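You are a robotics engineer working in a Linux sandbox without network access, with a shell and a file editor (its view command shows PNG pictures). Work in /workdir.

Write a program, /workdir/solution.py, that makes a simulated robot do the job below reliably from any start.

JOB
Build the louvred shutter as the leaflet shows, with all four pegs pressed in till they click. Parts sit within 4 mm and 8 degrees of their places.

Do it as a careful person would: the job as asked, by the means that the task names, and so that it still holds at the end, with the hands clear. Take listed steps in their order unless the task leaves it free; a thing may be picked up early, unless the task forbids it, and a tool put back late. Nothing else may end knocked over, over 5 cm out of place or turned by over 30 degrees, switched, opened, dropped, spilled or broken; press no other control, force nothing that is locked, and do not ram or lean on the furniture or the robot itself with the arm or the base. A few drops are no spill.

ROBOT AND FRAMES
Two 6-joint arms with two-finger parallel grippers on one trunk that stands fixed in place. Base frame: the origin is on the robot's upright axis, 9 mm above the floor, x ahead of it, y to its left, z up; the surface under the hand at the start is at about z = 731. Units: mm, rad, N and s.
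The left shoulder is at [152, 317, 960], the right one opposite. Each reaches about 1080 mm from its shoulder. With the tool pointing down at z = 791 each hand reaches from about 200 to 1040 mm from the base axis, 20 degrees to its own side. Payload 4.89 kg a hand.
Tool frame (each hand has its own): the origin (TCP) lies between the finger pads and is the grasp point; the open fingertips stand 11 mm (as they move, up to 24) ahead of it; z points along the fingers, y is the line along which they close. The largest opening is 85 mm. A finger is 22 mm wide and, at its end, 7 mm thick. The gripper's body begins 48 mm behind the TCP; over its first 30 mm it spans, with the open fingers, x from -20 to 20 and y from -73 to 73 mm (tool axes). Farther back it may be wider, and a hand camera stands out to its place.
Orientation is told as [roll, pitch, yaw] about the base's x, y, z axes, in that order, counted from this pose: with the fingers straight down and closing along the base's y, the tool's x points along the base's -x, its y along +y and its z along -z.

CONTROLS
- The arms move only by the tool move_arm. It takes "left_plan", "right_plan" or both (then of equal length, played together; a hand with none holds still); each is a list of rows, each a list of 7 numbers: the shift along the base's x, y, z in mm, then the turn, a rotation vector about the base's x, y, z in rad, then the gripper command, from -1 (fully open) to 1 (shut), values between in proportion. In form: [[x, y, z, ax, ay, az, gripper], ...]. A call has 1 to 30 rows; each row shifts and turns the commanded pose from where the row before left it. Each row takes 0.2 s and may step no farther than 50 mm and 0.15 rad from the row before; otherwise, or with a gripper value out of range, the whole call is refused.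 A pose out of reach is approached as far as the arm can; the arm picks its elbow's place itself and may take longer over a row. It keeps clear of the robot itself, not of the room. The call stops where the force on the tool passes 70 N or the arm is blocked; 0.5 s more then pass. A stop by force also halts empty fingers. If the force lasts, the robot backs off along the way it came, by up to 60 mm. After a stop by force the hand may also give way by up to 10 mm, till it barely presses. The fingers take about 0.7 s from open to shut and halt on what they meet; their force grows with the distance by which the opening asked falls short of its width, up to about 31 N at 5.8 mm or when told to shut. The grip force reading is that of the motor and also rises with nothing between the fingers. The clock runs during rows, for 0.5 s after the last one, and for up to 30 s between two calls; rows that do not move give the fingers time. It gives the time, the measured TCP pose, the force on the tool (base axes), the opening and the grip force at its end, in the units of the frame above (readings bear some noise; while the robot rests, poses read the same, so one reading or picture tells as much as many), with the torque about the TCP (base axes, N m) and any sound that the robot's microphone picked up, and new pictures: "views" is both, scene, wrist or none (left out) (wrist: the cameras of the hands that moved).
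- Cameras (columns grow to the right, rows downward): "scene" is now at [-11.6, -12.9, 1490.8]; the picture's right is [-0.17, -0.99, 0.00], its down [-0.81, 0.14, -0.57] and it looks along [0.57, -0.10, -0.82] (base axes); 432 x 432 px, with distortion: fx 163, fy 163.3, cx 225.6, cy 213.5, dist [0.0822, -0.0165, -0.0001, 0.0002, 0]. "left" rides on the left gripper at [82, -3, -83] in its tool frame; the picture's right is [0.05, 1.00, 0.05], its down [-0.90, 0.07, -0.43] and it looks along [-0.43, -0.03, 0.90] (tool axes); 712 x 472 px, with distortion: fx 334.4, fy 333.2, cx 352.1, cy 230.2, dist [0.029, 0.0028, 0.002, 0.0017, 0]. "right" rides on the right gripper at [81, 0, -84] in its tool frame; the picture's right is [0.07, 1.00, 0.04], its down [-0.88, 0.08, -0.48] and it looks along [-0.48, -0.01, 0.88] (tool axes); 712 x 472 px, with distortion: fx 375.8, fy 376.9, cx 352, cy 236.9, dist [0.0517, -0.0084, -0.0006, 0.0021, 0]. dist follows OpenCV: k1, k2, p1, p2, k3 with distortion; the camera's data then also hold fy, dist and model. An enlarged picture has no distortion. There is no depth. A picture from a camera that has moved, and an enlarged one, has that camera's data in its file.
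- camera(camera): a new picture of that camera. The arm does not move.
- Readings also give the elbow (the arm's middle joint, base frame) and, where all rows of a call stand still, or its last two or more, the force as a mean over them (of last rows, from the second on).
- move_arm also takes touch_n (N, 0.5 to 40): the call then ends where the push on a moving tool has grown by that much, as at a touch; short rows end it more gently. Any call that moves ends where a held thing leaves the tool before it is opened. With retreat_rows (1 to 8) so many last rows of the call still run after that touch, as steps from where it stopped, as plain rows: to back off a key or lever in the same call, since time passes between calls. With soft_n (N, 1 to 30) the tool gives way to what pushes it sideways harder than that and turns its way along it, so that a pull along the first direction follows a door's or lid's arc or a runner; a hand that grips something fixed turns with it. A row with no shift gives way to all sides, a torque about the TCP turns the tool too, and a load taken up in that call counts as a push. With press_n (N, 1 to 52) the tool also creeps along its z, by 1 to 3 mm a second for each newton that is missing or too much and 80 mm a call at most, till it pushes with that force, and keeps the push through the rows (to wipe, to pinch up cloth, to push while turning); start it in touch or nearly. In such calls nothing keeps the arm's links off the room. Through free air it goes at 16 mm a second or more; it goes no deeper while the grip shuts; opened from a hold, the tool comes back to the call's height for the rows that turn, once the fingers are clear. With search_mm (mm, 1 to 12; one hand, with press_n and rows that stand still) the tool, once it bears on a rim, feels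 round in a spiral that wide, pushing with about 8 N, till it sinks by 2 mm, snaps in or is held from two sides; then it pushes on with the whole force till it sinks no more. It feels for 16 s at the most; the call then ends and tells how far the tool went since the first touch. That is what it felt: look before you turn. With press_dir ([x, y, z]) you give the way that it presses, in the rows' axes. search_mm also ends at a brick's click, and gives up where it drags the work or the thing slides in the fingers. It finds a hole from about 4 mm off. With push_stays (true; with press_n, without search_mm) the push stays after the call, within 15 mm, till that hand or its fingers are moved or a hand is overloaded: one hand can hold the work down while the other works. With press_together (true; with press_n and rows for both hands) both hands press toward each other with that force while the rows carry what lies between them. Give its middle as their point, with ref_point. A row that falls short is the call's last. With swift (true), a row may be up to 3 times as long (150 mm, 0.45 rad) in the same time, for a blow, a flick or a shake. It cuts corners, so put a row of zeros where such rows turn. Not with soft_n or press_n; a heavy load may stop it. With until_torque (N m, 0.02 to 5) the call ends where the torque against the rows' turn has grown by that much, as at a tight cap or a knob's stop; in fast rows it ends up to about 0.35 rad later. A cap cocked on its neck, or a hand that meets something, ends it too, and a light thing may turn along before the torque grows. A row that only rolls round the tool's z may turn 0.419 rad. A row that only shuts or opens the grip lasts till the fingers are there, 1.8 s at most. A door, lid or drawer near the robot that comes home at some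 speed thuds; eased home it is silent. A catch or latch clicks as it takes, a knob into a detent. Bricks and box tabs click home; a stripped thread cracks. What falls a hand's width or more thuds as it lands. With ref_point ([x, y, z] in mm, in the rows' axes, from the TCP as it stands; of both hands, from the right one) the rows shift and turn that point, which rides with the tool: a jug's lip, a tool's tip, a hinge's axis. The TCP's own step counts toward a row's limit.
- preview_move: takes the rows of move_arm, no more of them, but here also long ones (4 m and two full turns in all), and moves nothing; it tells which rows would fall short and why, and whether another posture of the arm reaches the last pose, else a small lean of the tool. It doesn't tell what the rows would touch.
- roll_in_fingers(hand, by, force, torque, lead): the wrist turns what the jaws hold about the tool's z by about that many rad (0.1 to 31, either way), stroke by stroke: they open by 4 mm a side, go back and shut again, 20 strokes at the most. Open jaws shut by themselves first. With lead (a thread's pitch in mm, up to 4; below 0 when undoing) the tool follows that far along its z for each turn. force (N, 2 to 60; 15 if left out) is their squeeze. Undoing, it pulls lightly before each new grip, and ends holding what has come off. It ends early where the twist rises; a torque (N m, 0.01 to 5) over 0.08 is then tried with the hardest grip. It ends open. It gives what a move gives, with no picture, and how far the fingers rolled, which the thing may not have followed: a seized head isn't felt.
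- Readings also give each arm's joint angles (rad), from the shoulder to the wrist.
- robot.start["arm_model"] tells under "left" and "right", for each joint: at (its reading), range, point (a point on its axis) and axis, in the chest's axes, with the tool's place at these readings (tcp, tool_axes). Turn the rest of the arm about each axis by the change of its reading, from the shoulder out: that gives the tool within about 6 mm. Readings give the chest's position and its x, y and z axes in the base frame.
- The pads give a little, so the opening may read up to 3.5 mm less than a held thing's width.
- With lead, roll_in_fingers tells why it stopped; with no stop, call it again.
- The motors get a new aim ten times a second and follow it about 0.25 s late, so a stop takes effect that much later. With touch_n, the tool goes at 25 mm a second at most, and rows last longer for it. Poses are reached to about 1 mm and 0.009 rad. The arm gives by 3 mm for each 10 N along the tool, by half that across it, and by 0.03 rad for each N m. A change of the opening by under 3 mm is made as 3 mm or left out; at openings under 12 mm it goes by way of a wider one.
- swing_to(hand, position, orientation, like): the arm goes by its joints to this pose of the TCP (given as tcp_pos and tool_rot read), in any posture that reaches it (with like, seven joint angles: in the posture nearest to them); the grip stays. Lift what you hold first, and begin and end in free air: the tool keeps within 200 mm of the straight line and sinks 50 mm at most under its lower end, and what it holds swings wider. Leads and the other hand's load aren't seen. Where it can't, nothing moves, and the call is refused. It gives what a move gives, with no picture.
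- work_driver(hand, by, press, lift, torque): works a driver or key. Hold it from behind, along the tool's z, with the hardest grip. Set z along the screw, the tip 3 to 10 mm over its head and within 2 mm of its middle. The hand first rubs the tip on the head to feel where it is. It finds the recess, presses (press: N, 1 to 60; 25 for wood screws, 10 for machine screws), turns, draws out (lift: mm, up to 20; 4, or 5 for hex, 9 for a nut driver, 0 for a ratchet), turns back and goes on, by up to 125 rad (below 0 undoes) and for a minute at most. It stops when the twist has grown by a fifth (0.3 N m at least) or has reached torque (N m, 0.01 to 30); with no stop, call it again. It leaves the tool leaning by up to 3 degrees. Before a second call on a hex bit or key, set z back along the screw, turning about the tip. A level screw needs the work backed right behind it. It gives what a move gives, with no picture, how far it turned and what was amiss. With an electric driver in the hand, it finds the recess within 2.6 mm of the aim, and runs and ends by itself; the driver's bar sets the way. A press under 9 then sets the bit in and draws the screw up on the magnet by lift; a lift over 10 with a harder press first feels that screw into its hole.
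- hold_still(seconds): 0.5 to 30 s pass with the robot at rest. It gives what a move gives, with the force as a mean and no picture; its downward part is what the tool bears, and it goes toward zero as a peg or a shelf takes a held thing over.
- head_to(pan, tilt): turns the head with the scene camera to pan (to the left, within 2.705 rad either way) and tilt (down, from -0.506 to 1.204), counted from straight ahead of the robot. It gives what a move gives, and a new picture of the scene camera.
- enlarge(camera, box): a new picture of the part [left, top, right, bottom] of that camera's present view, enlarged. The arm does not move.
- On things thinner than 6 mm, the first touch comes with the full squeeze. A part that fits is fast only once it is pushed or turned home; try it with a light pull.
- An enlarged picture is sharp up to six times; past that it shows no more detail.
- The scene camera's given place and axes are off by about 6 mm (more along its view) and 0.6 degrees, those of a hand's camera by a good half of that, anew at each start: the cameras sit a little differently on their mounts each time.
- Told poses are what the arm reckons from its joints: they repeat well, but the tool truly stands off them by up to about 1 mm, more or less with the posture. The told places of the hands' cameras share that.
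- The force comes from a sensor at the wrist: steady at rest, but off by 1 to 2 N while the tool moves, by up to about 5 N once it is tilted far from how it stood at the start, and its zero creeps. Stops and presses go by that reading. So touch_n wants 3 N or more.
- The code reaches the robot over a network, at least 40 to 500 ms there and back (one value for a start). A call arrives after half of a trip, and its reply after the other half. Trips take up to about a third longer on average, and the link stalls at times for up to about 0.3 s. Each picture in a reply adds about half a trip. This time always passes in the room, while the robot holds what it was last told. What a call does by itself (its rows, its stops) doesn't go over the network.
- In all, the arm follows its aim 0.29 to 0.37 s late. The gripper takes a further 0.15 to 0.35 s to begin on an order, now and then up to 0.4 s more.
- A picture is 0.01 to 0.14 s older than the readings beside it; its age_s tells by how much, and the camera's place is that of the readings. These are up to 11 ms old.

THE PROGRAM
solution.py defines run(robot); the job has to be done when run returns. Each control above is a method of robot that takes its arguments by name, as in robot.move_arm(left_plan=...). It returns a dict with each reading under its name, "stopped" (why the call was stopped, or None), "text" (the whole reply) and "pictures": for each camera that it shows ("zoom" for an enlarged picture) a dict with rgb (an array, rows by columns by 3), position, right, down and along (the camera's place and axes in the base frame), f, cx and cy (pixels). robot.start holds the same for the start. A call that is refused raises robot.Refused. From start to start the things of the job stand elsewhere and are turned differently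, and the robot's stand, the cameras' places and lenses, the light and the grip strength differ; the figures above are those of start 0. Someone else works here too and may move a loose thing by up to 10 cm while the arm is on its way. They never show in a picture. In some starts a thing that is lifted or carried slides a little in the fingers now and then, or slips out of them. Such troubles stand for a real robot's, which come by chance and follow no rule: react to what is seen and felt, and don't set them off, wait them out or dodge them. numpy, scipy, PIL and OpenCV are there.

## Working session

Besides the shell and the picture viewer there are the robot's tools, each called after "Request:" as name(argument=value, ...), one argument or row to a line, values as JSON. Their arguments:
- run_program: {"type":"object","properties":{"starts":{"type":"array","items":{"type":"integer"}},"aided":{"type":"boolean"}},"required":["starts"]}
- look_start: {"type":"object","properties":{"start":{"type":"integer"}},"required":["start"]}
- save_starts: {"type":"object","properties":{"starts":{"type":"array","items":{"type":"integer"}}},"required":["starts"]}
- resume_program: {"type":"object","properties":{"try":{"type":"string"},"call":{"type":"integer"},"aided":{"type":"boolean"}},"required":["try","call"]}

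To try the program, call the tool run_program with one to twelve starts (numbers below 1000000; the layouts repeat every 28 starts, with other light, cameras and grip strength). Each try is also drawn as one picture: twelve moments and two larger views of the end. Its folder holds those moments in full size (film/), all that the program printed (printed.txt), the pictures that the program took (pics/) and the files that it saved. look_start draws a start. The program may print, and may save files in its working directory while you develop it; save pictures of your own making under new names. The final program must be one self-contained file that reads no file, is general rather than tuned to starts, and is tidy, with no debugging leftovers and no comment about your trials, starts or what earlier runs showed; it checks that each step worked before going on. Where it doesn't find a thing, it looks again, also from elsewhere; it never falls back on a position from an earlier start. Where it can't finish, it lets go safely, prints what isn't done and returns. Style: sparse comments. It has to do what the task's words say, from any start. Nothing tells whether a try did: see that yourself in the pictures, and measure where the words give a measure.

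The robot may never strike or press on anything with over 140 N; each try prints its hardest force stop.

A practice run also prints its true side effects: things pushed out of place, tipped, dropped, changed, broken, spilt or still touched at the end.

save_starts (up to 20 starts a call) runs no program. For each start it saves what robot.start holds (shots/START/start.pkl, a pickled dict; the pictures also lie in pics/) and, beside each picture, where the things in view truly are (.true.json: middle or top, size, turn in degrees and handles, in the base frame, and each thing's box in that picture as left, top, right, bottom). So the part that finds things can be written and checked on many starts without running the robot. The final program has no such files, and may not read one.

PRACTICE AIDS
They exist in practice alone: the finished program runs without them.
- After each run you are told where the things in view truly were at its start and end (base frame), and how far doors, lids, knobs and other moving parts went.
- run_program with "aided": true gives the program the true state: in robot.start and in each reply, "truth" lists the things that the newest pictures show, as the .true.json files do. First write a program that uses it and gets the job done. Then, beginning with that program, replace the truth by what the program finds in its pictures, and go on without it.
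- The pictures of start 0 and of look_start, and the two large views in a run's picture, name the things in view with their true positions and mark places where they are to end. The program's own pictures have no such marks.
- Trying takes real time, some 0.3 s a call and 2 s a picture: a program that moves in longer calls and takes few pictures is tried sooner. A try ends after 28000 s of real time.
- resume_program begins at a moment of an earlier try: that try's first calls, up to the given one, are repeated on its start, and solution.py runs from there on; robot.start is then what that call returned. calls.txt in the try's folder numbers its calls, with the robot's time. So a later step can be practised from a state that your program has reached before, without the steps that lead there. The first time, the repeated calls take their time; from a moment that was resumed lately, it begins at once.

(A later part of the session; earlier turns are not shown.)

View /workdir/runs/002_start1/pics/000_scene.png

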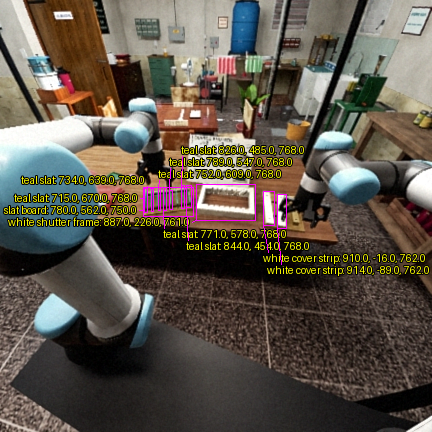

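View /workdir/runs/002_start1/pics/000_right.png

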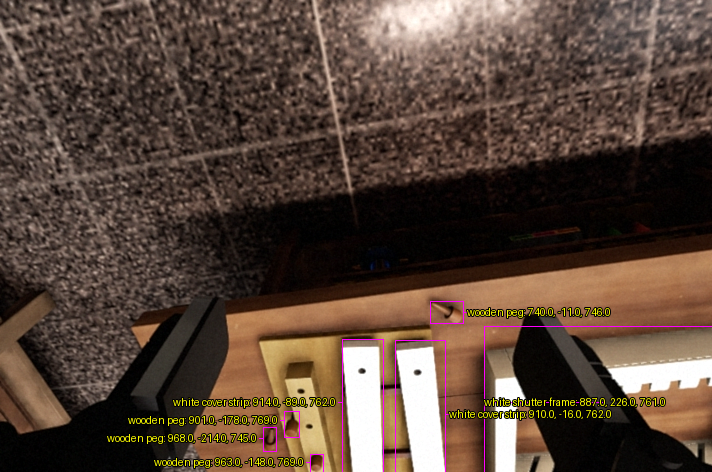

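View /workdir/runs/002_start1/pics/000_left.png

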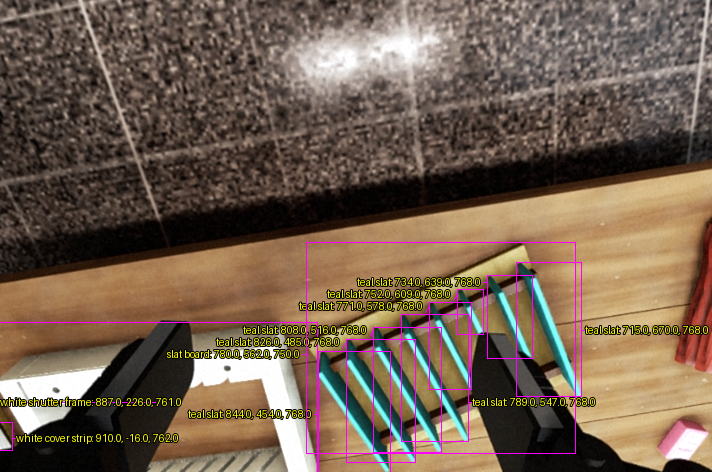

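```bash
cd /workdir && cat > dump.py <<'E'
import json,pickle,glob
for s in range(28):
    th={}
    for c in ('scene','left','right'):
        for t in json.load(open(f'shots/{s}/pics/000_{c}.true.json'))['things']:
            th[(t['name'],tuple(t['centre']))]=t
    d=pickle.load(open(f'shots/{s}/start.pkl','rb'))
    print('---',s,d['left_tcp_pos'],d['right_tcp_pos'],d['head pan, tilt'])
    sl=[t for t in th.values() if t['name'].endswith('slat')]
    print('   slats',len(sl),sl[0]['name'],sl[0]['size'],sl[0]['centre'],sl[-1]['centre'],sorted(set((t['yaw'],t['tilt']) for t in sl)))
    for t in th.values():
        if t in sl: continue
        print('  ',t['name'],t['centre'],t['size'],t['yaw'],t['tilt'],{k:v for k,v in t.items() if k not in('name','centre','size','yaw','tilt','box','foot_top_z')} or '')
E
python3 dump.py
```

```text
--- 0 [418.3, 561.6, 1107.2] [556.3, -283.9, 1020.8] [-0.171, 0.96]
   slats 8 teal slat [6.0, 176.0, 40.0] [861.0, 320.0, 761.0] [829.0, 70.0, 761.0] [(83.0, 0)]
   white shutter frame [745.0, -117.0, 754.0] [320.0, 240.0, 46.0] -104.0 0 
   white cover strip [719.0, -363.0, 755.0] [270.0, 40.0, 12.0] 162.0 0 
   white cover strip [726.0, -441.0, 755.0] [270.0, 40.0, 12.0] 168.0 0 
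   wooden peg [664.0, -493.0, 762.0] [16.0, 16.0, 38.0] -67.0 0 
   wooden peg [720.0, -513.0, 762.0] [16.0, 16.0, 38.0] 133.0 0 
   wooden peg [537.0, -420.0, 739.0] [16.0, 16.0, 38.0] 125.0 90 
   peg board [710.0, -451.0, 749.0] [200.0, 290.0, 36.0] -109.0 0 
--- 1 [541.1, 427.4, 1056.1] [549.7, -108.7, 1024.5] [0.342, 0.738]
   slats 8 teal slat [6.0, 176.0, 40.0] [715.0, 670.0, 768.0] [844.0, 454.0, 768.0] [(121.0, 0)]
   white shutter frame [887.0, 226.0, 761.0] [320.0, 240.0, 46.0] -79.0 0 
   white cover strip [910.0, -16.0, 762.0] [270.0, 40.0, 12.0] -168.0 0 
   white cover strip [914.0, -89.0, 762.0] [270.0, 40.0, 12.0] -175.0 0 
   wooden peg [968.0, -214.0, 745.0] [16.0, 16.0, 38.0] -99.0 90 
   wooden peg [901.0, -178.0, 769.0] [16.0, 16.0, 38.0] -23.0 2 
   wooden peg [963.0, -148.0, 769.0] [16.0, 16.0, 38.0] -58.0 0 
   wooden peg [740.0, -11.0, 746.0] [16.0, 16.0, 38.0] -119.0 90 
   slat board [780.0, 562.0, 750.0] [278.0, 210.0, 24.0] -59.0 0 
--- 2 [563.0, 187.5, 1066.5] [377.9, -634.4, 999.4] [-0.021, 0.628]
   slats 8 teal slat [6.0, 176.0, 40.0] [694.0, -328.0, 775.0] [938.0, -391.0, 775.0] [(166.0, 0)]
   white shutter frame [844.0, -66.0, 768.0] [320.0, 240.0, 46.0] -99.0 0 
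   white cover strip [1001.0, 226.0, 769.0] [270.0, 40.0, 12.0] 72.0 0 
   white cover strip [930.0, 269.0, 769.0] [270.0, 40.0, 12.0] 74.0 0 
   wooden peg [837.0, 319.0, 763.0] [16.0, 16.0, 38.0] 153.0 90 
   wooden peg [878.0, 316.0, 776.0] [16.0, 16.0, 38.0] 144.0 0 
   wooden peg [861.0, 259.0, 776.0] [16.0, 16.0, 38.0] 30.0 0 
--- 3 [610.9, 503.4, 1050.5] [546.2, -125.6, 1094.4] [0.162, 0.667]
   slats 8 teal slat [6.0, 176.0, 40.0] [686.0, -151.0, 772.0] [937.0, -135.0, 772.0] [(-176.0, 0)]
   white shutter frame [734.0, 147.0, 765.0] [320.0, 240.0, 46.0] -79.0 0 
   white cover strip [777.0, 487.0, 766.0] [270.0, 40.0, 12.0] 84.0 0 
   white cover strip [706.0, 478.0, 766.0] [270.0, 40.0, 12.0] 81.0 0 
   wooden peg [837.0, -271.0, 750.0] [16.0, 16.0, 38.0] 146.0 90 
   wooden peg [652.0, 531.0, 773.0] [16.0, 16.0, 38.0] 174.0 0 
   wooden peg [646.0, 471.0, 773.0] [16.0, 16.0, 38.0] -82.0 0 
   wooden peg [983.0, -148.0, 750.0] [16.0, 16.0, 38.0] -113.0 90 
   peg board [704.0, 495.0, 760.0] [200.0, 290.0, 36.0] 174.0 0 
--- 4 [474.2, -15.4, 1101.1] [499.0, -451.6, 1043.2] [-0.314, 0.766]
   slats 8 teal slat [6.0, 176.0, 40.0] [863.0, 145.0, 768.0] [787.0, -95.0, 768.0] [(72.0, 0)]
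   white shutter frame [764.0, -314.0, 761.0] [320.0, 240.0, 46.0] -109.0 0 
   white cover strip [700.0, -524.0, 762.0] [270.0, 40.0, 12.0] -26.0 0 
   white cover strip [652.0, -589.0, 762.0] [270.0, 40.0, 12.0] 162.0 0 
   wooden peg [566.0, -370.0, 746.0] [16.0, 16.0, 38.0] 154.0 90 
   wooden peg [609.0, -646.0, 769.0] [16.0, 16.0, 38.0] 59.0 4 
   wooden peg [670.0, -653.0, 769.0] [16.0, 16.0, 38.0] 80.0 0 
   wooden peg [560.0, -420.0, 746.0] [16.0, 16.0, 38.0] -108.0 90 
   peg board [667.0, -591.0, 756.0] [200.0, 290.0, 36.0] -116.0 0 
--- 5 [521.0, 207.2, 1016.2] [589.8, -232.6, 1008.3] [0.031, 0.965]
   slats 8 teal slat [6.0, 176.0, 40.0] [781.0, 405.0, 770.0] [740.0, 156.0, 770.0] [(81.0, 0)]
   white shutter frame [794.0, -71.0, 763.0] [320.0, 240.0, 46.0] -86.0 0 
   white cover strip [709.0, -273.0, 764.0] [270.0, 40.0, 12.0] 166.0 0 
   white cover strip [750.0, -363.0, 764.0] [270.0, 40.0, 12.0] 179.0 0 
   wooden peg [631.0, -438.0, 758.0] [16.0, 16.0, 38.0] -56.0 90 
   wooden peg [732.0, -410.0, 771.0] [16.0, 16.0, 38.0] -72.0 0 
   wooden peg [800.0, -481.0, 748.0] [16.0, 16.0, 38.0] 121.0 90 
   peg board [759.0, -354.0, 758.0] [200.0, 290.0, 36.0] -87.0 0 
   slat board [761.0, 280.0, 752.0] [278.0, 210.0, 24.0] -99.0 0 
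--- 6 [394.9, 612.0, 1015.9] [625.5, -311.9, 1076.7] [-0.047, 0.602]
   slats 8 teal slat [6.0, 176.0, 40.0] [725.0, 445.0, 776.0] [806.0, 207.0, 776.0] [(109.0, 0)]
   white shutter frame [807.0, -14.0, 769.0] [320.0, 240.0, 46.0] -72.0 0 
   white cover strip [851.0, -261.0, 770.0] [270.0, 40.0, 12.0] -157.0 0 
   white cover strip [864.0, -324.0, 770.0] [270.0, 40.0, 12.0] -159.0 0 
   wooden peg [761.0, -429.0, 757.0] [16.0, 16.0, 38.0] -165.0 103 
   wooden peg [878.0, -392.0, 777.0] [16.0, 16.0, 38.0] 115.0 0 
   wooden peg [941.0, -393.0, 776.0] [16.0, 16.0, 38.0] 1.0 7 
   folded red t-shirt [664.0, 720.0, 777.0] [189.0, 229.0, 21.0] -79.0 0 
   folded red t-shirt [676.0, 714.0, 756.0] [189.0, 229.0, 21.0] -81.0 0 
--- 7 [612.0, 296.0, 1039.4] [721.0, -316.8, 997.7] [-0.065, 0.752]
   slats 8 teal slat [6.0, 176.0, 40.0] [742.0, 445.0, 772.0] [787.0, 197.0, 772.0] [(100.0, 0)]
   white shutter frame [830.0, -34.0, 765.0] [320.0, 240.0, 46.0] -169.0 0 
   white cover strip [874.0, -245.0, 766.0] [270.0, 40.0, 12.0] -159.0 0 
   white cover strip [890.0, -327.0, 766.0] [270.0, 40.0, 12.0] 17.0 0 
   wooden peg [799.0, -499.0, 750.0] [16.0, 16.0, 38.0] -174.0 90 
   wooden peg [907.0, -386.0, 774.0] [16.0, 16.0, 38.0] -10.0 0 
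   wooden peg [961.0, -362.0, 774.0] [16.0, 16.0, 38.0] -49.0 0 
   wooden peg [739.0, -227.0, 750.0] [16.0, 16.0, 38.0] -87.0 90 
   peg board [911.0, -324.0, 760.0] [200.0, 290.0, 36.0] -66.0 0 
--- 8 [558.9, 44.3, 1089.7] [601.0, -380.2, 1103.7] [-0.244, 0.89]
   slats 8 teal slat [6.0, 176.0, 40.0] [846.0, 248.0, 775.0] [830.0, -3.0, 775.0] [(86.0, 0)]
   white shutter frame [765.0, -219.0, 768.0] [320.0, 240.0, 46.0] -92.0 0 
   white cover strip [761.0, -446.0, 769.0] [270.0, 40.0, 12.0] -11.0 0 
   white cover strip [722.0, -518.0, 769.0] [270.0, 40.0, 12.0] 177.0 0 
   wooden peg [545.0, -568.0, 753.0] [16.0, 16.0, 38.0] -5.0 90 
   wooden peg [704.0, -601.0, 776.0] [16.0, 16.0, 38.0] -116.0 4 
   wooden peg [748.0, -566.0, 776.0] [16.0, 16.0, 38.0] -63.0 1 
   peg board [743.0, -530.0, 763.0] [200.0, 290.0, 36.0] -96.0 0 
   slat board [838.0, 123.0, 757.0] [278.0, 210.0, 24.0] -94.0 0 
--- 9 [410.3, 580.5, 1061.7] [653.5, -344.9, 1019.1] [-0.054, 0.607]
   slats 8 teal slat [6.0, 176.0, 40.0] [909.0, 362.0, 777.0] [826.0, 124.0, 777.0] [(71.0, 0)]
   white shutter frame [829.0, -103.0, 770.0] [320.0, 240.0, 46.0] -104.0 0 
   white cover strip [777.0, -307.0, 771.0] [270.0, 40.0, 12.0] 165.0 0 
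   white cover strip [751.0, -375.0, 771.0] [270.0, 40.0, 12.0] 164.0 0 
   wooden peg [744.0, -515.0, 755.0] [16.0, 16.0, 38.0] 119.0 90 
   wooden peg [722.0, -459.0, 776.0] [16.0, 16.0, 38.0] 22.0 0 
   wooden peg [782.0, -446.0, 778.0] [16.0, 16.0, 38.0] -101.0 0 
   wooden peg [601.0, -393.0, 755.0] [16.0, 16.0, 38.0] 55.0 90 
   peg board [764.0, -386.0, 765.0] [200.0, 290.0, 36.0] -101.0 0 
--- 10 [406.2, 598.8, 1016.7] [552.9, -277.0, 1079.5] [0.063, 0.826]
   slats 8 teal slat [6.0, 176.0, 40.0] [823.0, 414.0, 770.0] [825.0, 162.0, 770.0] [(90.0, 0)]
   white shutter frame [812.0, -49.0, 763.0] [320.0, 240.0, 46.0] -84.0 0 
   white cover strip [855.0, -277.0, 764.0] [270.0, 40.0, 12.0] 6.0 0 
   white cover strip [855.0, -347.0, 764.0] [270.0, 40.0, 12.0] -176.0 0 
   wooden peg [835.0, -471.0, 748.0] [16.0, 16.0, 38.0] 159.0 90 
   wooden peg [838.0, -409.0, 771.0] [16.0, 16.0, 38.0] -23.0 0 
   wooden peg [898.0, -402.0, 771.0] [16.0, 16.0, 38.0] -2.0 0 
   wooden peg [992.0, -489.0, 748.0] [16.0, 16.0, 38.0] -163.0 90 
   folded red t-shirt [751.0, 689.0, 771.0] [189.0, 229.0, 21.0] -85.0 0 
--- 11 [505.1, 337.1, 1010.7] [645.9, -177.4, 1071.4] [0.194, 0.88]
   slats 8 teal slat [6.0, 176.0, 40.0] [655.0, 554.0, 766.0] [770.0, 329.0, 766.0] [(117.0, 0)]
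   white shutter frame [741.0, 91.0, 759.0] [320.0, 240.0, 46.0] 94.0 0 
   white cover strip [831.0, -111.0, 760.0] [270.0, 40.0, 12.0] -168.0 0 
   white cover strip [840.0, -191.0, 760.0] [270.0, 40.0, 12.0] 6.0 0 
   wooden peg [726.0, -341.0, 744.0] [16.0, 16.0, 38.0] -174.0 90 
   wooden peg [814.0, -256.0, 768.0] [16.0, 16.0, 38.0] -125.0 0 
   wooden peg [874.0, -252.0, 768.0] [16.0, 16.0, 38.0] -92.0 0 
   wooden peg [995.0, -228.0, 748.0] [16.0, 16.0, 38.0] -12.0 106 
   slat board [713.0, 442.0, 748.0] [278.0, 210.0, 24.0] -63.0 0 
--- 12 [386.1, 611.1, 1001.7] [652.3, -352.6, 996.9] [0.03, 0.641]
   slats 8 teal slat [6.0, 176.0, 40.0] [910.0, 417.0, 768.0] [838.0, 175.0, 768.0] [(73.0, 0)]
   white shutter frame [833.0, -25.0, 761.0] [320.0, 240.0, 46.0] -105.0 0 
   white cover strip [805.0, -251.0, 762.0] [270.0, 40.0, 12.0] 175.0 0 
   white cover strip [798.0, -325.0, 762.0] [270.0, 40.0, 12.0] 171.0 0 
   wooden peg [702.0, -450.0, 746.0] [16.0, 16.0, 38.0] 116.0 90 
   wooden peg [764.0, -377.0, 769.0] [16.0, 16.0, 38.0] -34.0 0 
   wooden peg [824.0, -382.0, 769.0] [16.0, 16.0, 38.0] -147.0 0 
   wooden peg [635.0, -237.0, 746.0] [16.0, 16.0, 38.0] 135.0 90 
   peg board [799.0, -325.0, 756.0] [200.0, 290.0, 36.0] -95.0 0 
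--- 13 [491.7, 268.0, 1078.3] [399.3, -594.4, 1035.0] [0.147, 0.754]
   slats 8 teal slat [6.0, 176.0, 40.0] [700.0, 473.0, 771.0] [751.0, 226.0, 771.0] [(-78.0, 0), (102.0, 0)]
   white shutter frame [833.0, 24.0, 764.0] [320.0, 240.0, 46.0] 20.0 0 
   white cover strip [836.0, -166.0, 765.0] [270.0, 40.0, 12.0] -168.0 0 
   white cover strip [847.0, -233.0, 765.0] [270.0, 40.0, 12.0] 13.0 0 
   wooden peg [985.0, -332.0, 749.0] [16.0, 16.0, 38.0] 45.0 90 
   wooden peg [849.0, -277.0, 771.0] [16.0, 16.0, 38.0] -89.0 6 
   wooden peg [918.0, -275.0, 772.0] [16.0, 16.0, 38.0] -70.0 0 
   slat board [726.0, 349.0, 753.0] [278.0, 210.0, 24.0] -78.0 0 
--- 14 [612.8, 173.8, 1043.5] [488.6, -274.6, 1103.2] [-0.063, 0.857]
   slats 8 teal slat [6.0, 176.0, 40.0] [755.0, 416.0, 774.0] [794.0, 167.0, 774.0] [(99.0, 0)]
   white shutter frame [886.0, -42.0, 767.0] [320.0, 240.0, 46.0] -72.0 0 
   white cover strip [892.0, -247.0, 768.0] [270.0, 40.0, 12.0] -163.0 0 
   white cover strip [900.0, -329.0, 768.0] [270.0, 40.0, 12.0] -167.0 0 
   wooden peg [981.0, -458.0, 752.0] [16.0, 16.0, 38.0] -158.0 90 
   wooden peg [885.0, -397.0, 776.0] [16.0, 16.0, 38.0] 125.0 0 
   wooden peg [944.0, -384.0, 776.0] [16.0, 16.0, 38.0] 155.0 0 
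   wooden peg [1076.0, -248.0, 752.0] [16.0, 16.0, 38.0] 61.0 90 
   slat board [774.0, 291.0, 756.0] [278.0, 210.0, 24.0] -81.0 0 
--- 15 [594.7, 378.9, 1052.7] [422.8, -562.8, 1102.0] [0.162, 0.785]
   slats 8 teal slat [6.0, 176.0, 40.0] [1020.0, -169.0, 776.0] [768.0, -181.0, 776.0] [(3.0, 0)]
   white shutter frame [801.0, 105.0, 769.0] [320.0, 240.0, 46.0] -87.0 0 
   white cover strip [753.0, 430.0, 770.0] [270.0, 40.0, 12.0] 106.0 0 
   white cover strip [826.0, 461.0, 770.0] [270.0, 40.0, 12.0] 98.0 0 
   wooden peg [924.0, 409.0, 764.0] [16.0, 16.0, 38.0] 4.0 90 
   wooden peg [886.0, 436.0, 777.0] [16.0, 16.0, 38.0] 162.0 0 
   wooden peg [869.0, 494.0, 777.0] [16.0, 16.0, 38.0] 41.0 0 
   wooden peg [974.0, -315.0, 754.0] [16.0, 16.0, 38.0] -105.0 90 
   peg board [825.0, 450.0, 764.0] [200.0, 290.0, 36.0] 16.0 0 
--- 16 [662.6, 282.0, 1005.0] [572.6, -301.6, 1053.5] [-0.009, 0.869]
   slats 8 teal slat [6.0, 176.0, 40.0] [713.0, -345.0, 762.0] [962.0, -308.0, 762.0] [(-172.0, 0)]
   white shutter frame [815.0, -40.0, 755.0] [320.0, 240.0, 46.0] -162.0 0 
   white cover strip [880.0, 307.0, 756.0] [270.0, 40.0, 12.0] 90.0 0 
   white cover strip [802.0, 331.0, 756.0] [270.0, 40.0, 12.0] 87.0 0 
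   wooden peg [691.0, -478.0, 740.0] [16.0, 16.0, 38.0] -123.0 90 
   wooden peg [715.0, 336.0, 762.0] [16.0, 16.0, 38.0] -125.0 0 
   wooden peg [741.0, 280.0, 764.0] [16.0, 16.0, 38.0] 13.0 0 
   wooden peg [826.0, -448.0, 740.0] [16.0, 16.0, 38.0] -86.0 90 
   peg board [795.0, 313.0, 750.0] [200.0, 290.0, 36.0] -177.0 0 
--- 17 [568.3, 433.6, 1030.8] [567.5, -569.2, 1021.0] [0.325, 0.798]
   slats 8 teal slat [6.0, 176.0, 40.0] [956.0, -19.0, 779.0] [722.0, -114.0, 779.0] [(-158.0, 0), (22.0, 0)]
   white shutter frame [821.0, 239.0, 772.0] [320.0, 240.0, 46.0] 106.0 0 
   white cover strip [636.0, 530.0, 773.0] [270.0, 40.0, 12.0] 108.0 0 
   white cover strip [699.0, 550.0, 773.0] [270.0, 40.0, 12.0] 104.0 0 
   wooden peg [825.0, 458.0, 767.0] [16.0, 16.0, 38.0] -160.0 90 
   wooden peg [768.0, 542.0, 781.0] [16.0, 16.0, 38.0] 148.0 0 
   wooden peg [907.0, -186.0, 757.0] [16.0, 16.0, 38.0] -178.0 90 
   peg board [706.0, 553.0, 767.0] [200.0, 290.0, 36.0] 18.0 0 
--- 18 [547.7, 119.6, 1096.2] [716.0, -368.2, 1024.8] [-0.086, 0.798]
   slats 8 teal slat [6.0, 176.0, 40.0] [930.0, 303.0, 770.0] [853.0, 63.0, 770.0] [(72.0, 0)]
   white shutter frame [806.0, -168.0, 763.0] [320.0, 240.0, 46.0] -11.0 0 
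   white cover strip [770.0, -386.0, 764.0] [270.0, 40.0, 12.0] 170.0 0 
   white cover strip [765.0, -441.0, 764.0] [270.0, 40.0, 12.0] 170.0 0 
   wooden peg [579.0, -411.0, 748.0] [16.0, 16.0, 38.0] -56.0 90 
   wooden peg [724.0, -497.0, 771.0] [16.0, 16.0, 38.0] -6.0 0 
   wooden peg [783.0, -508.0, 771.0] [16.0, 16.0, 38.0] -33.0 0 
   wooden peg [644.0, -467.0, 758.0] [16.0, 16.0, 38.0] -25.0 90 
   peg board [763.0, -449.0, 758.0] [200.0, 290.0, 36.0] -100.0 0 
--- 19 [612.6, 271.0, 1095.5] [679.0, -350.1, 1009.2] [-0.068, 0.778]
   slats 8 teal slat [6.0, 176.0, 40.0] [861.0, 420.0, 773.0] [846.0, 169.0, 773.0] [(86.0, 0), (87.0, 0)]
   white shutter frame [846.0, -55.0, 766.0] [320.0, 240.0, 46.0] -95.0 0 
   white cover strip [794.0, -292.0, 767.0] [270.0, 40.0, 12.0] 155.0 0 
   white cover strip [796.0, -381.0, 767.0] [270.0, 40.0, 12.0] 159.0 0 
   wooden peg [627.0, -118.0, 751.0] [16.0, 16.0, 38.0] 57.0 90 
   wooden peg [753.0, -419.0, 774.0] [16.0, 16.0, 38.0] -44.0 0 
   wooden peg [790.0, -451.0, 774.0] [16.0, 16.0, 38.0] -163.0 3 
   wooden peg [642.0, -387.0, 757.0] [16.0, 16.0, 38.0] -171.0 116 
   peg board [798.0, -376.0, 761.0] [200.0, 290.0, 36.0] -108.0 0 
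--- 20 [650.3, 365.0, 1072.6] [584.4, -187.9, 1002.1] [0.152, 0.641]
   slats 8 teal slat [6.0, 176.0, 40.0] [661.0, 544.0, 779.0] [754.0, 310.0, 779.0] [(112.0, 0)]
   white shutter frame [780.0, 141.0, 772.0] [320.0, 240.0, 46.0] 15.0 0 
   white cover strip [825.0, -96.0, 773.0] [270.0, 40.0, 12.0] -163.0 0 
   white cover strip [866.0, -153.0, 773.0] [270.0, 40.0, 12.0] -162.0 0 
   wooden peg [761.0, -335.0, 757.0] [16.0, 16.0, 38.0] 147.0 90 
   wooden peg [863.0, -233.0, 780.0] [16.0, 16.0, 38.0] -68.0 0 
   wooden peg [914.0, -192.0, 780.0] [16.0, 16.0, 38.0] -116.0 2 
   wooden peg [988.0, -288.0, 757.0] [16.0, 16.0, 38.0] -48.0 90 
   slat board [707.0, 427.0, 761.0] [278.0, 210.0, 24.0] -68.0 0 
--- 21 [589.3, 256.5, 1099.4] [704.8, -326.4, 1025.3] [-0.007, 0.635]
   slats 8 teal slat [6.0, 176.0, 40.0] [770.0, 437.0, 777.0] [776.0, 185.0, 777.0] [(91.0, 0)]
   white shutter frame [870.0, -9.0, 770.0] [320.0, 240.0, 46.0] -82.0 0 
   white cover strip [906.0, -231.0, 771.0] [270.0, 40.0, 12.0] 6.0 0 
   white cover strip [962.0, -294.0, 771.0] [270.0, 40.0, 12.0] 4.0 0 
   wooden peg [850.0, -398.0, 765.0] [16.0, 16.0, 38.0] 62.0 90 
   wooden peg [891.0, -363.0, 778.0] [16.0, 16.0, 38.0] 13.0 0 
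   wooden peg [940.0, -377.0, 778.0] [16.0, 16.0, 38.0] -155.0 4 
   wooden peg [999.0, -445.0, 755.0] [16.0, 16.0, 38.0] -143.0 90 
   peg board [915.0, -304.0, 765.0] [200.0, 290.0, 36.0] -84.0 0 
--- 22 [405.8, 584.1, 995.5] [589.5, -294.9, 1089.9] [-0.106, 0.906]
   slats 8 teal slat [6.0, 176.0, 40.0] [852.0, 367.0, 769.0] [798.0, 121.0, 769.0] [(77.0, 0), (78.0, 0)]
   white shutter frame [788.0, -88.0, 762.0] [320.0, 240.0, 46.0] -96.0 0 
   white cover strip [721.0, -299.0, 763.0] [270.0, 40.0, 12.0] 168.0 0 
   white cover strip [744.0, -390.0, 763.0] [270.0, 40.0, 12.0] 170.0 0 
   wooden peg [572.0, -315.0, 747.0] [16.0, 16.0, 38.0] 131.0 90 
   wooden peg [701.0, -437.0, 771.0] [16.0, 16.0, 38.0] 19.0 0 
   wooden peg [761.0, -439.0, 771.0] [16.0, 16.0, 38.0] 117.0 0 
   wooden peg [712.0, -470.0, 757.0] [16.0, 16.0, 38.0] 60.0 90 
   peg board [733.0, -383.0, 757.0] [200.0, 290.0, 36.0] -92.0 0 
--- 23 [559.0, 205.8, 1096.4] [573.9, -344.9, 1003.3] [-0.054, 0.576]
   slats 8 teal slat [6.0, 176.0, 40.0] [821.0, 341.0, 767.0] [826.0, 89.0, 767.0] [(91.0, 0)]
   white shutter frame [805.0, -105.0, 760.0] [320.0, 240.0, 46.0] -92.0 0 
   white cover strip [830.0, -337.0, 753.0] [270.0, 40.0, 12.0] -7.0 33 
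   white cover strip [798.0, -420.0, 761.0] [270.0, 40.0, 12.0] -20.0 0 
   wooden peg [621.0, -257.0, 745.0] [16.0, 16.0, 38.0] -18.0 90 
   peg board [787.0, -436.0, 755.0] [200.0, 290.0, 36.0] -97.0 0 
   slat board [824.0, 215.0, 749.0] [278.0, 210.0, 24.0] -89.0 0 
--- 24 [629.7, 305.7, 1103.1] [644.1, -214.4, 1049.0] [0.166, 0.564]
   slats 8 teal slat [6.0, 176.0, 40.0] [721.0, 473.0, 770.0] [768.0, 225.0, 770.0] [(-80.0, 0), (-79.0, 0), (101.0, 0)]
   white shutter frame [805.0, 39.0, 763.0] [320.0, 240.0, 46.0] -79.0 0 
   white cover strip [842.0, -207.0, 764.0] [270.0, 40.0, 12.0] -169.0 0 
   white cover strip [863.0, -286.0, 764.0] [270.0, 40.0, 12.0] -170.0 0 
   wooden peg [963.0, -127.0, 748.0] [16.0, 16.0, 38.0] 156.0 90 
   wooden peg [837.0, -340.0, 772.0] [16.0, 16.0, 38.0] 32.0 0 
   wooden peg [890.0, -350.0, 771.0] [16.0, 16.0, 38.0] 15.0 4 
   wooden peg [1036.0, -206.0, 748.0] [16.0, 16.0, 38.0] 85.0 90 
   peg board [856.0, -280.0, 758.0] [200.0, 290.0, 36.0] -79.0 0 
--- 25 [598.9, 222.9, 1095.0] [671.4, -391.4, 1087.2] [0.058, 0.892]
   slats 8 teal slat [6.0, 176.0, 40.0] [769.0, 400.0, 775.0] [841.0, 159.0, 775.0] [(107.0, 0)]
   white shutter frame [847.0, -78.0, 768.0] [320.0, 240.0, 46.0] -88.0 0 
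   white cover strip [828.0, -277.0, 769.0] [270.0, 40.0, 12.0] 2.0 0 
   white cover strip [821.0, -347.0, 769.0] [270.0, 40.0, 12.0] -175.0 0 
   wooden peg [750.0, -501.0, 752.0] [16.0, 16.0, 38.0] -137.0 90 
   wooden peg [821.0, -413.0, 776.0] [16.0, 16.0, 38.0] -140.0 0 
   wooden peg [881.0, -410.0, 776.0] [16.0, 16.0, 38.0] -129.0 0 
   wooden peg [869.0, -509.0, 753.0] [16.0, 16.0, 38.0] -108.0 90 
   peg board [848.0, -357.0, 763.0] [200.0, 290.0, 36.0] -87.0 0 
--- 26 [642.5, 219.7, 1005.9] [569.5, -272.1, 1085.7] [-0.056, 0.82]
   slats 8 teal slat [6.0, 176.0, 40.0] [875.0, 413.0, 764.0] [805.0, 171.0, 764.0] [(74.0, 0)]
   white shutter frame [848.0, -40.0, 757.0] [320.0, 240.0, 46.0] -98.0 0 
   white cover strip [763.0, -274.0, 758.0] [270.0, 40.0, 12.0] -169.0 0 
   white cover strip [786.0, -362.0, 758.0] [270.0, 40.0, 12.0] -174.0 0 
   wooden peg [642.0, -137.0, 742.0] [16.0, 16.0, 38.0] -124.0 90 
   wooden peg [757.0, -411.0, 765.0] [16.0, 16.0, 38.0] 155.0 0 
   wooden peg [796.0, -428.0, 765.0] [16.0, 16.0, 38.0] 25.0 1 
   wooden peg [591.0, -392.0, 742.0] [16.0, 16.0, 38.0] -70.0 90 
   slat board [840.0, 292.0, 746.0] [278.0, 210.0, 24.0] -106.0 0 
--- 27 [510.7, 231.0, 1066.7] [611.7, -253.1, 993.9] [0.077, 0.883]
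   slats 8 teal slat [6.0, 176.0, 40.0] [673.0, -243.0, 762.0] [925.0, -262.0, 762.0] [(-180.0, 0)]
   white shutter frame [837.0, 62.0, 755.0] [320.0, 240.0, 46.0] -83.0 0 
   white cover strip [846.0, 422.0, 756.0] [270.0, 40.0, 12.0] 76.0 0 
   white cover strip [776.0, 420.0, 756.0] [270.0, 40.0, 12.0] 81.0 0 
   wooden peg [973.0, -302.0, 740.0] [16.0, 16.0, 38.0] -75.0 90 
   wooden peg [718.0, 459.0, 764.0] [16.0, 16.0, 38.0] 35.0 0 
   wooden peg [710.0, 399.0, 764.0] [16.0, 16.0, 38.0] -5.0 0 
   wooden peg [623.0, -173.0, 740.0] [16.0, 16.0, 38.0] -154.0 90 
   slat board [799.0, -242.0, 744.0] [278.0, 210.0, 24.0] 0.0 0 
```

```bash
cd /workdir && mkdir -p v && cat > sheet.py <<'E'
import cv2,sys,numpy as np
def sheet(files,out,cols=2,scale=1.0):
    ims=[cv2.imread(f) if isinstance(f,str) else f for f in files]
    h=max(i.shape[0] for i in ims); w=max(i.shape[1] for i in ims)
    rows=(len(ims)+cols-1)//cols
    S=np.zeros((rows*h,cols*w,3),np.uint8)
    for k,i in enumerate(ims):
        S[(k//cols)*h:(k//cols)*h+i.shape[0],(k%cols)*w:(k%cols)*w+i.shape[1]]=i
    if scale!=1: S=cv2.resize(S,None,fx=scale,fy=scale,interpolation=cv2.INTER_AREA if scale<1 else cv2.INTER_CUBIC)
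    cv2.imwrite(out,S)
if __name__=='__main__':
    sheet(sys.argv[4:],sys.argv[1],int(sys.argv[2]),float(sys.argv[3]))
E
python3 sheet.py v/a.png 3 0.9 shots/{2,7,13,16,18,23}/pics/000_right.png shots/{2,7,16}/pics/000_left.png
```

```text
(no output)
```

View /workdir/v/a.png

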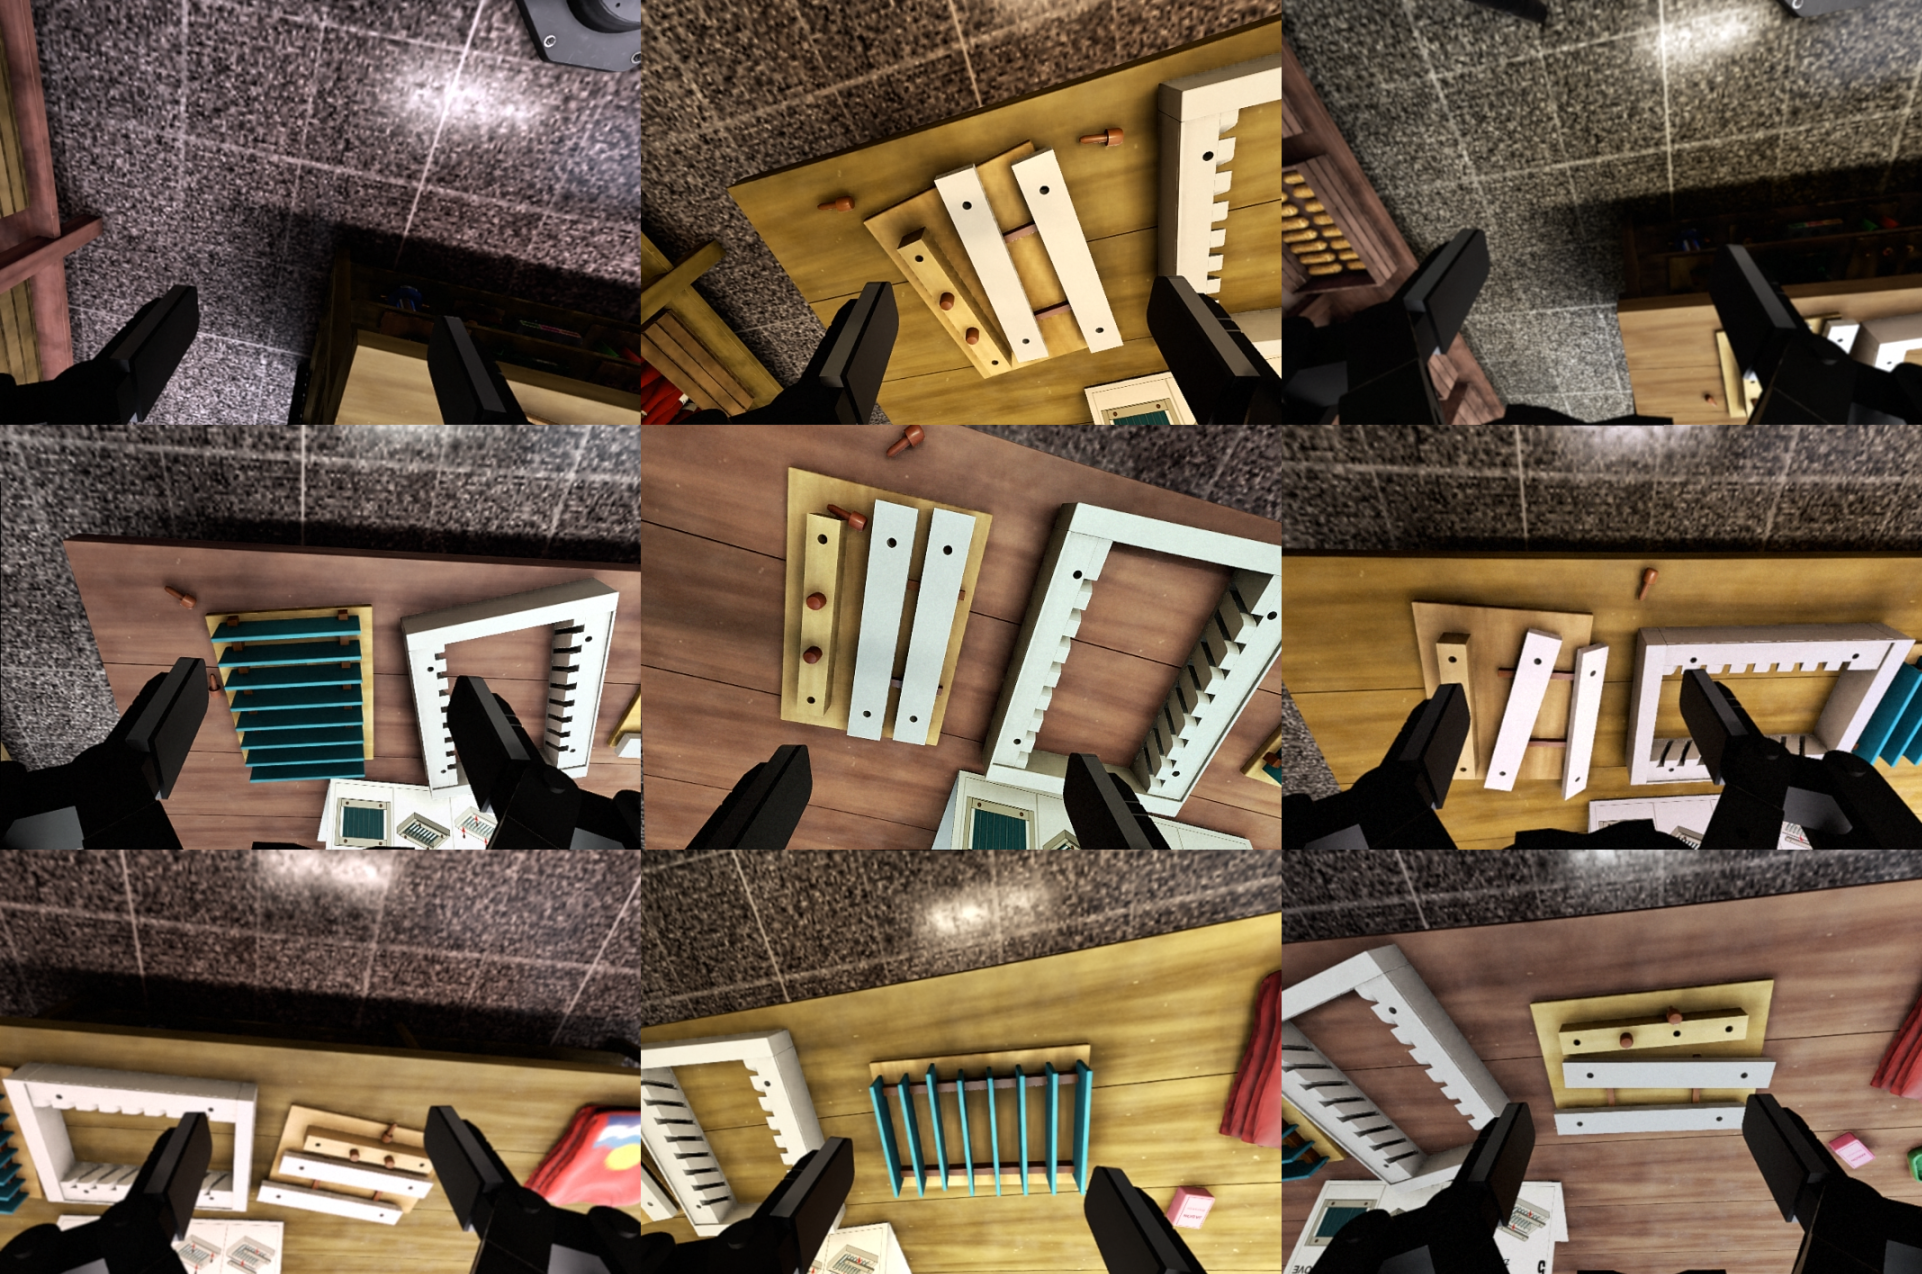

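```bash
cd /workdir && mkdir -p dev && cat > dev/base0.py <<'E'
import numpy as np, pickle, cv2
from scipy.spatial.transform import Rotation as Rot
R0=np.diag([-1.,1,-1])
def Rz(a): return Rot.from_rotvec([0,0,a]).as_matrix()
def Rv(v): return Rot.from_rotvec(v).as_matrix()
class Bot:
    def __init__(s,robot):
        s.r=robot; s.last=robot.start; s.g={'left':-1.,'right':-1.}; s.n=0
    def pose(s,h):
        return np.array(s.last[h+'_tcp_pos'],float), Rot.from_euler('xyz',s.last[h+'_tool_rot']).as_matrix()@R0
    def go(s,h,p,R=None,g=None,step=45,**kw):
        p0,Ra=s.pose(h)
        if R is None: R=Ra
        if g is not None: s.g[h]=g
        d=np.array(p,float)-p0; rv=Rot.from_matrix(R@Ra.T).as_rotvec()
        n=int(max(1,np.ceil(np.linalg.norm(d)/step),np.ceil(np.linalg.norm(rv)/0.14)))
        rows=[[*map(float,d/n),*map(float,rv/n),s.g[h]]]*n
        while rows:
            s.last=s.r.move_arm(**{h+'_plan':rows[:30]},**kw); rows=rows[30:]
        p1,R1=s.pose(h)
        print('go',h,np.round(p,1),'err',np.round(p1-p,1),np.round(Rot.from_matrix(R1@R.T).as_rotvec(),3),s.last['stopped'],s.last['clock'],s.last[h+'_contact_force'],s.last[h+'_joint angles'])
        return s.last
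    def save(s,rep,name):
        pickle.dump(rep,open(f'{name}.pkl','wb'))
    def shot(s,cam,name):
        rep=s.r.camera(camera=cam); s.save(rep,name); return rep
    def zoom(s,cam,box,name):
        rep=s.r.enlarge(camera=cam,box=box); s.save(rep,name); return rep
E
cat > dev/ex1.py <<'E'
def run(robot):
    b=Bot(robot)
    print(robot.start.get('truth'))
    h='right'
    b.go(h,[850,-180,1000],R0); b.shot(h,'leaf')
    r=b.zoom(h,[200,100,500,330],'leafz'); print(r['text']); print({k:v for k,v in r['pictures']['zoom'].items() if k!='rgb'},r['pictures']['zoom']['rgb'].shape)
    Rt=Rv([0,0.45,0])@R0
    b.go(h,[1000,-180,900],Rz(-0.25)@Rt); b.shot(h,'leaf2')
    b.zoom(h,[0,0,356,300],'leafz2'); b.zoom(h,[356,0,712,300],'leafz3')
    b.go(h,[800,-130,900],Rz(-0.25)@Rt); r=b.shot(h,'frame1'); print(r['text'])
    b.go(h,[760,-120,850],Rz(-0.25)@Rv([0,-0.3,0])@R0); b.shot(h,'frame2')
    b.go(h,[730,-120,850],Rz(-0.25+2.6)@R0); b.shot(h,'frame3')
    b.go(h,[730,-120,900],Rz(-0.25+1.57)@R0); b.shot(h,'frame4')
    b.go(h,[680,-450,900],Rz(-0.3)@R0); b.shot(h,'pegb')
    b.go(h,[560,-430,800],Rz(-0.3)@R0); b.shot(h,'peg')
    b.go(h,[680,-480,830],Rz(1.25)@Rv([0,-0.3,0])@R0); b.shot(h,'pegb2')
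    b.go(h,[560,-430,1000],R0)
    h='left'
    b.go(h,[800,200,900],Rz(-0.12)@R0); b.shot(h,'rack')
    b.go(h,[780,200,820],Rz(-0.12)@Rv([0,-0.4,0])@R0); b.shot(h,'rack2')
    r=b.go(h,[850,280,850],Rz(-1.7)@R0); b.shot(h,'rack3')
    print(r['text'])
    r=b.zoom('scene',[140,90,300,220],'sz');print({k:v for k,v in r['pictures']['zoom'].items() if k!='rgb'},r['pictures']['zoom']['rgb'].shape)
E
cat dev/base0.py dev/ex1.py > solution.py
```

```text
(no output)
```

Request:
run_program(
  starts=[0],
  aided=true,
)

```text
start 0: the program ran to its end; ended at 40 s after 29 calls; force stops 0; side effects: none; picture: runs/004_start0/film.png
truly, at the start (base frame, mm): white shutter frame middle [745.0, -117.0, 754.0], turned -104.0 degrees; teal slat middle [861.0, 320.0, 761.0], turned 83.0 degrees; teal slat middle [856.0, 284.0, 761.0], turned 83.0 degrees; teal slat middle [852.0, 249.0, 761.0], turned 83.0 degrees; teal slat middle [847.0, 213.0, 761.0], turned 83.0 degrees; teal slat middle [843.0, 177.0, 761.0], turned 83.0 degrees; teal slat middle [838.0, 141.0, 761.0], turned 83.0 degrees; teal slat middle [833.0, 106.0, 761.0], turned 83.0 degrees; teal slat middle [829.0, 70.0, 761.0], turned 83.0 degrees; white cover strip middle [719.0, -363.0, 755.0], turned 162.0 degrees; white cover strip middle [726.0, -441.0, 755.0], turned 168.0 degrees; wooden peg middle [664.0, -493.0, 762.0], turned -67.0 degrees; wooden peg middle [720.0, -513.0, 762.0], turned 133.0 degrees; wooden peg middle [537.0, -420.0, 739.0], turned 125.0 degrees; peg board middle [710.0, -451.0, 749.0], turned -109.0 degrees
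truly, at the end (base frame, mm): white shutter frame middle [745.0, -117.0, 754.0], turned -104.0 degrees; teal slat middle [861.0, 320.0, 761.0], turned 83.0 degrees; teal slat middle [856.0, 284.0, 761.0], turned 83.0 degrees; teal slat middle [852.0, 249.0, 761.0], turned 83.0 degrees; teal slat middle [847.0, 213.0, 761.0], turned 83.0 degrees; teal slat middle [843.0, 177.0, 761.0], turned 83.0 degrees; teal slat middle [838.0, 141.0, 761.0], turned 83.0 degrees; teal slat middle [833.0, 106.0, 761.0], turned 83.0 degrees; teal slat middle [829.0, 70.0, 761.0], turned 83.0 degrees; white cover strip middle [719.0, -363.0, 755.0], turned 162.0 degrees; white cover strip middle [726.0, -441.0, 755.0], turned 168.0 degrees; wooden peg middle [882.0, -546.0, 739.0], turned -158.0 degrees; wooden peg middle [664.0, -493.0, 762.0], turned -67.0 degrees; wooden peg middle [720.0, -513.0, 762.0], turned 133.0 degrees; wooden peg middle [537.0, -420.0, 739.0], turned 125.0 degrees; slat board middle [845.0, 195.0, 743.0], turned -97.0 degrees

taken
go right [ 760 -120  850] err [ 0.3 -0.1  0.2] [ 0.001  0.002 -0.001] None 8.8 [-0.3, 1.2, 0.0] [0.276, 0.71, 0.0, 1.477, 2.449, 1.717, 0.506]
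go right [ 730 -120  850] err [-0.3  0.2  0.5] [0.001 0.004 0.008] None 13.7 [0.0, 0.3, 0.1] [0.237, 0.714, 0.0, 1.358, 2.068, 1.569, -2.121]
go right [ 730 -120  900] err [-0.6  0.  -0.3] [ 0.001 -0.003 -0.006] None 16.4 [-0.2, 0.4, -0.2] [0.237, 0.66, 0.0, 1.318, 1.979, 1.571, -1.075]
go right [ 680 -450  900] err [1.2 0.  0.1] [ 0.003  0.002 -0.002] None 20.2 [-0.2, 0.4, -0.3] [-0.267, 0.422, 0.0, 1.7, 2.117, 1.569, 0.035]
go right [ 560 -430  800] err [-0.5  0.1  0.4] [ 0.003  0.001 -0.   ] None 22.1 [-0.1, 0.0, 0.4] [-0.291, 0.358, 0.0, 2.149, 2.505, 1.569, 0.009]
go right [ 680 -480  830] err [-0.2 -0.6  0.2] [-0.002 -0.001  0.004] None 25.6 [0.3, -0.7, -0.1] [-0.433, 0.511, 0.0, 1.805, 2.281, 1.274, -1.691]
go right [ 560 -430 1000] err [-0.7  0.4 -0.6] [ 0.002 -0.007  0.   ] None 28.7 [0.3, -0.5, -0.3] [-0.291, 0.035, 0.0, 1.913, 1.953, 1.567, -0.293]
go left [800 200 900] err [0.2 1.  1.2] [-0.003  0.002  0.   ] None 33.0 [-0.2, 0.0, -0.3] [0.112, 0.75, 0.0, 1.152, 1.901, 1.567, -0.009]
go left [780 200 820] err [-0.1 -1.1 -0.4] [ 0.002 -0.    -0.002] None 35.6 [0.5, -0.6, -0.7] [0.119, 0.714, 0.0, 1.644, 2.759, 1.573, -0.002]
go left [850 280 850] err [ 0.1  1.1 -1.5] [-0.001  0.004  0.006] None 39.2 [0.2, -0.4, -0.1] [0.005, 0.874, 0.0, 1.065, 1.936, 1.569, -1.689]
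clock: 39.2
left_tcp_pos: [850.1, 281.1, 848.5]
left_tool_rot: [-0.004, -0.002, -1.694]
left_contact_force: [0.2, -0.4, -0.1]
left_moment: [0.05, 0.01, -0.02]
left_opening: 85.1
left_finger_force: 0.1
left_joint angles: [0.005, 0.874, 0.0, 1.065, 1.936, 1.569, -1.689]
left_elbow: [385.9, 411.0, 1231.8]
right_tcp_pos: [559.6, -429.6, 999.5]
right_tool_rot: [0.0, -0.007, 0.002]
right_contact_force: [-0.2, 0.3, -0.1]
right_moment: [-0.05, -0.04, -0.01]
right_opening: 85.1
right_finger_force: 0.1
right_joint angles: [-0.291, 0.035, 0.0, 1.911, 1.953, 1.567, -0.295]
right_elbow: [76.0, -417.9, 1384.8]
left joints allow a turn about the tool's z of: [1.222, -4.712]
chest position: [-0.1, 0.1, 960.1]
chest axes: [[1.0, 0.0, -0.0001], [0.0, 1.0, 0.0], [0.0001, 0.0, 1.0]]
head pan, tilt: [-0.171, 0.96]
{'position': array([ -11.6,  -12.9, 1490.8]), 'right': array([-0.17  , -0.9854,  0.    ]), 'down': array([-0.8069,  0.1392, -0.574 ]), 'along': array([ 0.5656, -0.0976, -0.8189]), 'f': 448.2, 'cx': 230.6, 'cy': 370.0, 'age_s': 0.027} (432, 432, 3)
```

```bash
cd /workdir && ls runs/004_start0 runs/004_start0/pics; cat runs/004_start0/calls.txt | cut -c1-200; head -c 2500 runs/004_start0/printed.txt | tail -c 600; grep -n "^go\|position'" runs/004_start0/printed.txt | head -5
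```

```text
runs/004_start0:
calls.txt
film
film.png
frame1.pkl
frame2.pkl
frame3.pkl
frame4.pkl
leaf.pkl
leaf2.pkl
leafz.pkl
leafz2.pkl
leafz3.pkl
peg.pkl
pegb.pkl
pegb2.pkl
pics
printed.txt
rack.pkl
rack2.pkl
rack3.pkl
solution.py
sz.pkl

runs/004_start0/pics:
000_left.json
000_left.png
000_right.json
000_right.png
000_scene.json
000_scene.png
002_right.json
002_right.png
003_zoom.json
003_zoom.png
005_right.json
005_right.png
006_zoom.json
006_zoom.png
007_zoom.json
007_zoom.png
010_right.json
010_right.png
012_right.json
012_right.png
015_right.json
015_right.png
017_right.json
017_right.png
020_right.json
020_right.png
022_right.json
022_right.png
025_right.json
025_right.png
029_left.json
029_left.png
031_left.json
031_left.png
034_left.json
034_left.png
035_zoom.json
035_zoom.png
1 2.2 s move_arm
2 2.4 s camera
3 2.7 s enlarge
4 4.1 s move_arm
5 4.3 s camera
6 4.6 s enlarge
7 4.9 s enlarge
8 6.4 s move_arm
9 6.6 s camera
10 8.8 s move_arm
11 8.9 s camera
12 13.7 s move_arm
13 13.9 s camera
14 16.4 s move_arm
15 16.6 s camera
16 20.2 s move_arm
17 20.4 s camera
18 22.1 s move_arm
19 22.3 s camera
20 25.6 s move_arm
21 25.8 s camera
22 28.7 s move_arm
23 33.0 s move_arm
24 33.2 s camera
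25 35.6 s move_arm
26 35.8 s camera
27 39.2 s move_arm
28 39.4 s camera
29 39.6 s enlarge
: [16.0, 16.0, 38.0], 'yaw': 125.0, 'tilt': 90, 'foot_top_z': [728.0, 749.0]}, {'name': 'peg board', 'centre': [710.0, -451.0, 749.0], 'size': [200.0, 290.0, 36.0], 'yaw': -109.0, 'tilt': 0, 'foot_top_z': [731.0, 767.0]}]
go right [ 850 -180 1000] err [-0.1  0.6  0.4] [-0.002  0.003  0.   ] None 2.2 [-0.7, -0.2, 0.4] [0.133, 0.866, 0.0, 0.686, 1.548, 1.573, 0.133]
2.08 times; it has an f, cx and cy of its own
{'position': array([ 769.8, -179.5, 1083. ]), 'right': array([-0.0701,  0.9966, -0.0438]), 'down': array([0.8776, 0.0826, 0.4723]), 'along': array([ 0.4744, -0.0053, -0.8803]), 'f': 782.02:go right [ 850 -180 1000] err [-0.1  0.6  0.4] [-0.002  0.003  0.   ] None 2.2 [-0.7, -0.2, 0.4] [0.133, 0.866, 0.0, 0.686, 1.548, 1.573, 0.133]
4:{'position': array([ 769.8, -179.5, 1083. ]), 'right': array([-0.0701,  0.9966, -0.0438]), 'down': array([0.8776, 0.0826, 0.4723]), 'along': array([ 0.4744, -0.0053, -0.8803]), 'f': 782.0, 'cx': 360.7, 'cy': 282.0, 'age_s': 0.047} (475, 712, 3)
5:go right [1000 -180  900] err [-114.6   -1.1   75.7] [-0.04  -0.345  0.185] None 4.1 [-0.1, -0.4, 0.6] [0.117, 1.204, 0.0, 0.073, 1.178, 1.539, 0.175]
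6:go right [ 800 -130  900] err [-0.5  0.4 -0.5] [-0.004  0.001  0.001] None 6.4 [-0.4, -1.7, 1.7] [0.154, 1.164, 0.0, 0.328, 1.073, 1.403, 0.368]
8:go right [ 760 -120  850] err [ 0.3 -0.1  0.2] [ 0.001  0.002 -0.001] None 8.8 [-0.3, 1.2, 0.0] [0.276, 0.71, 0.0, 1.477, 2.449, 1.717, 0.506]
```

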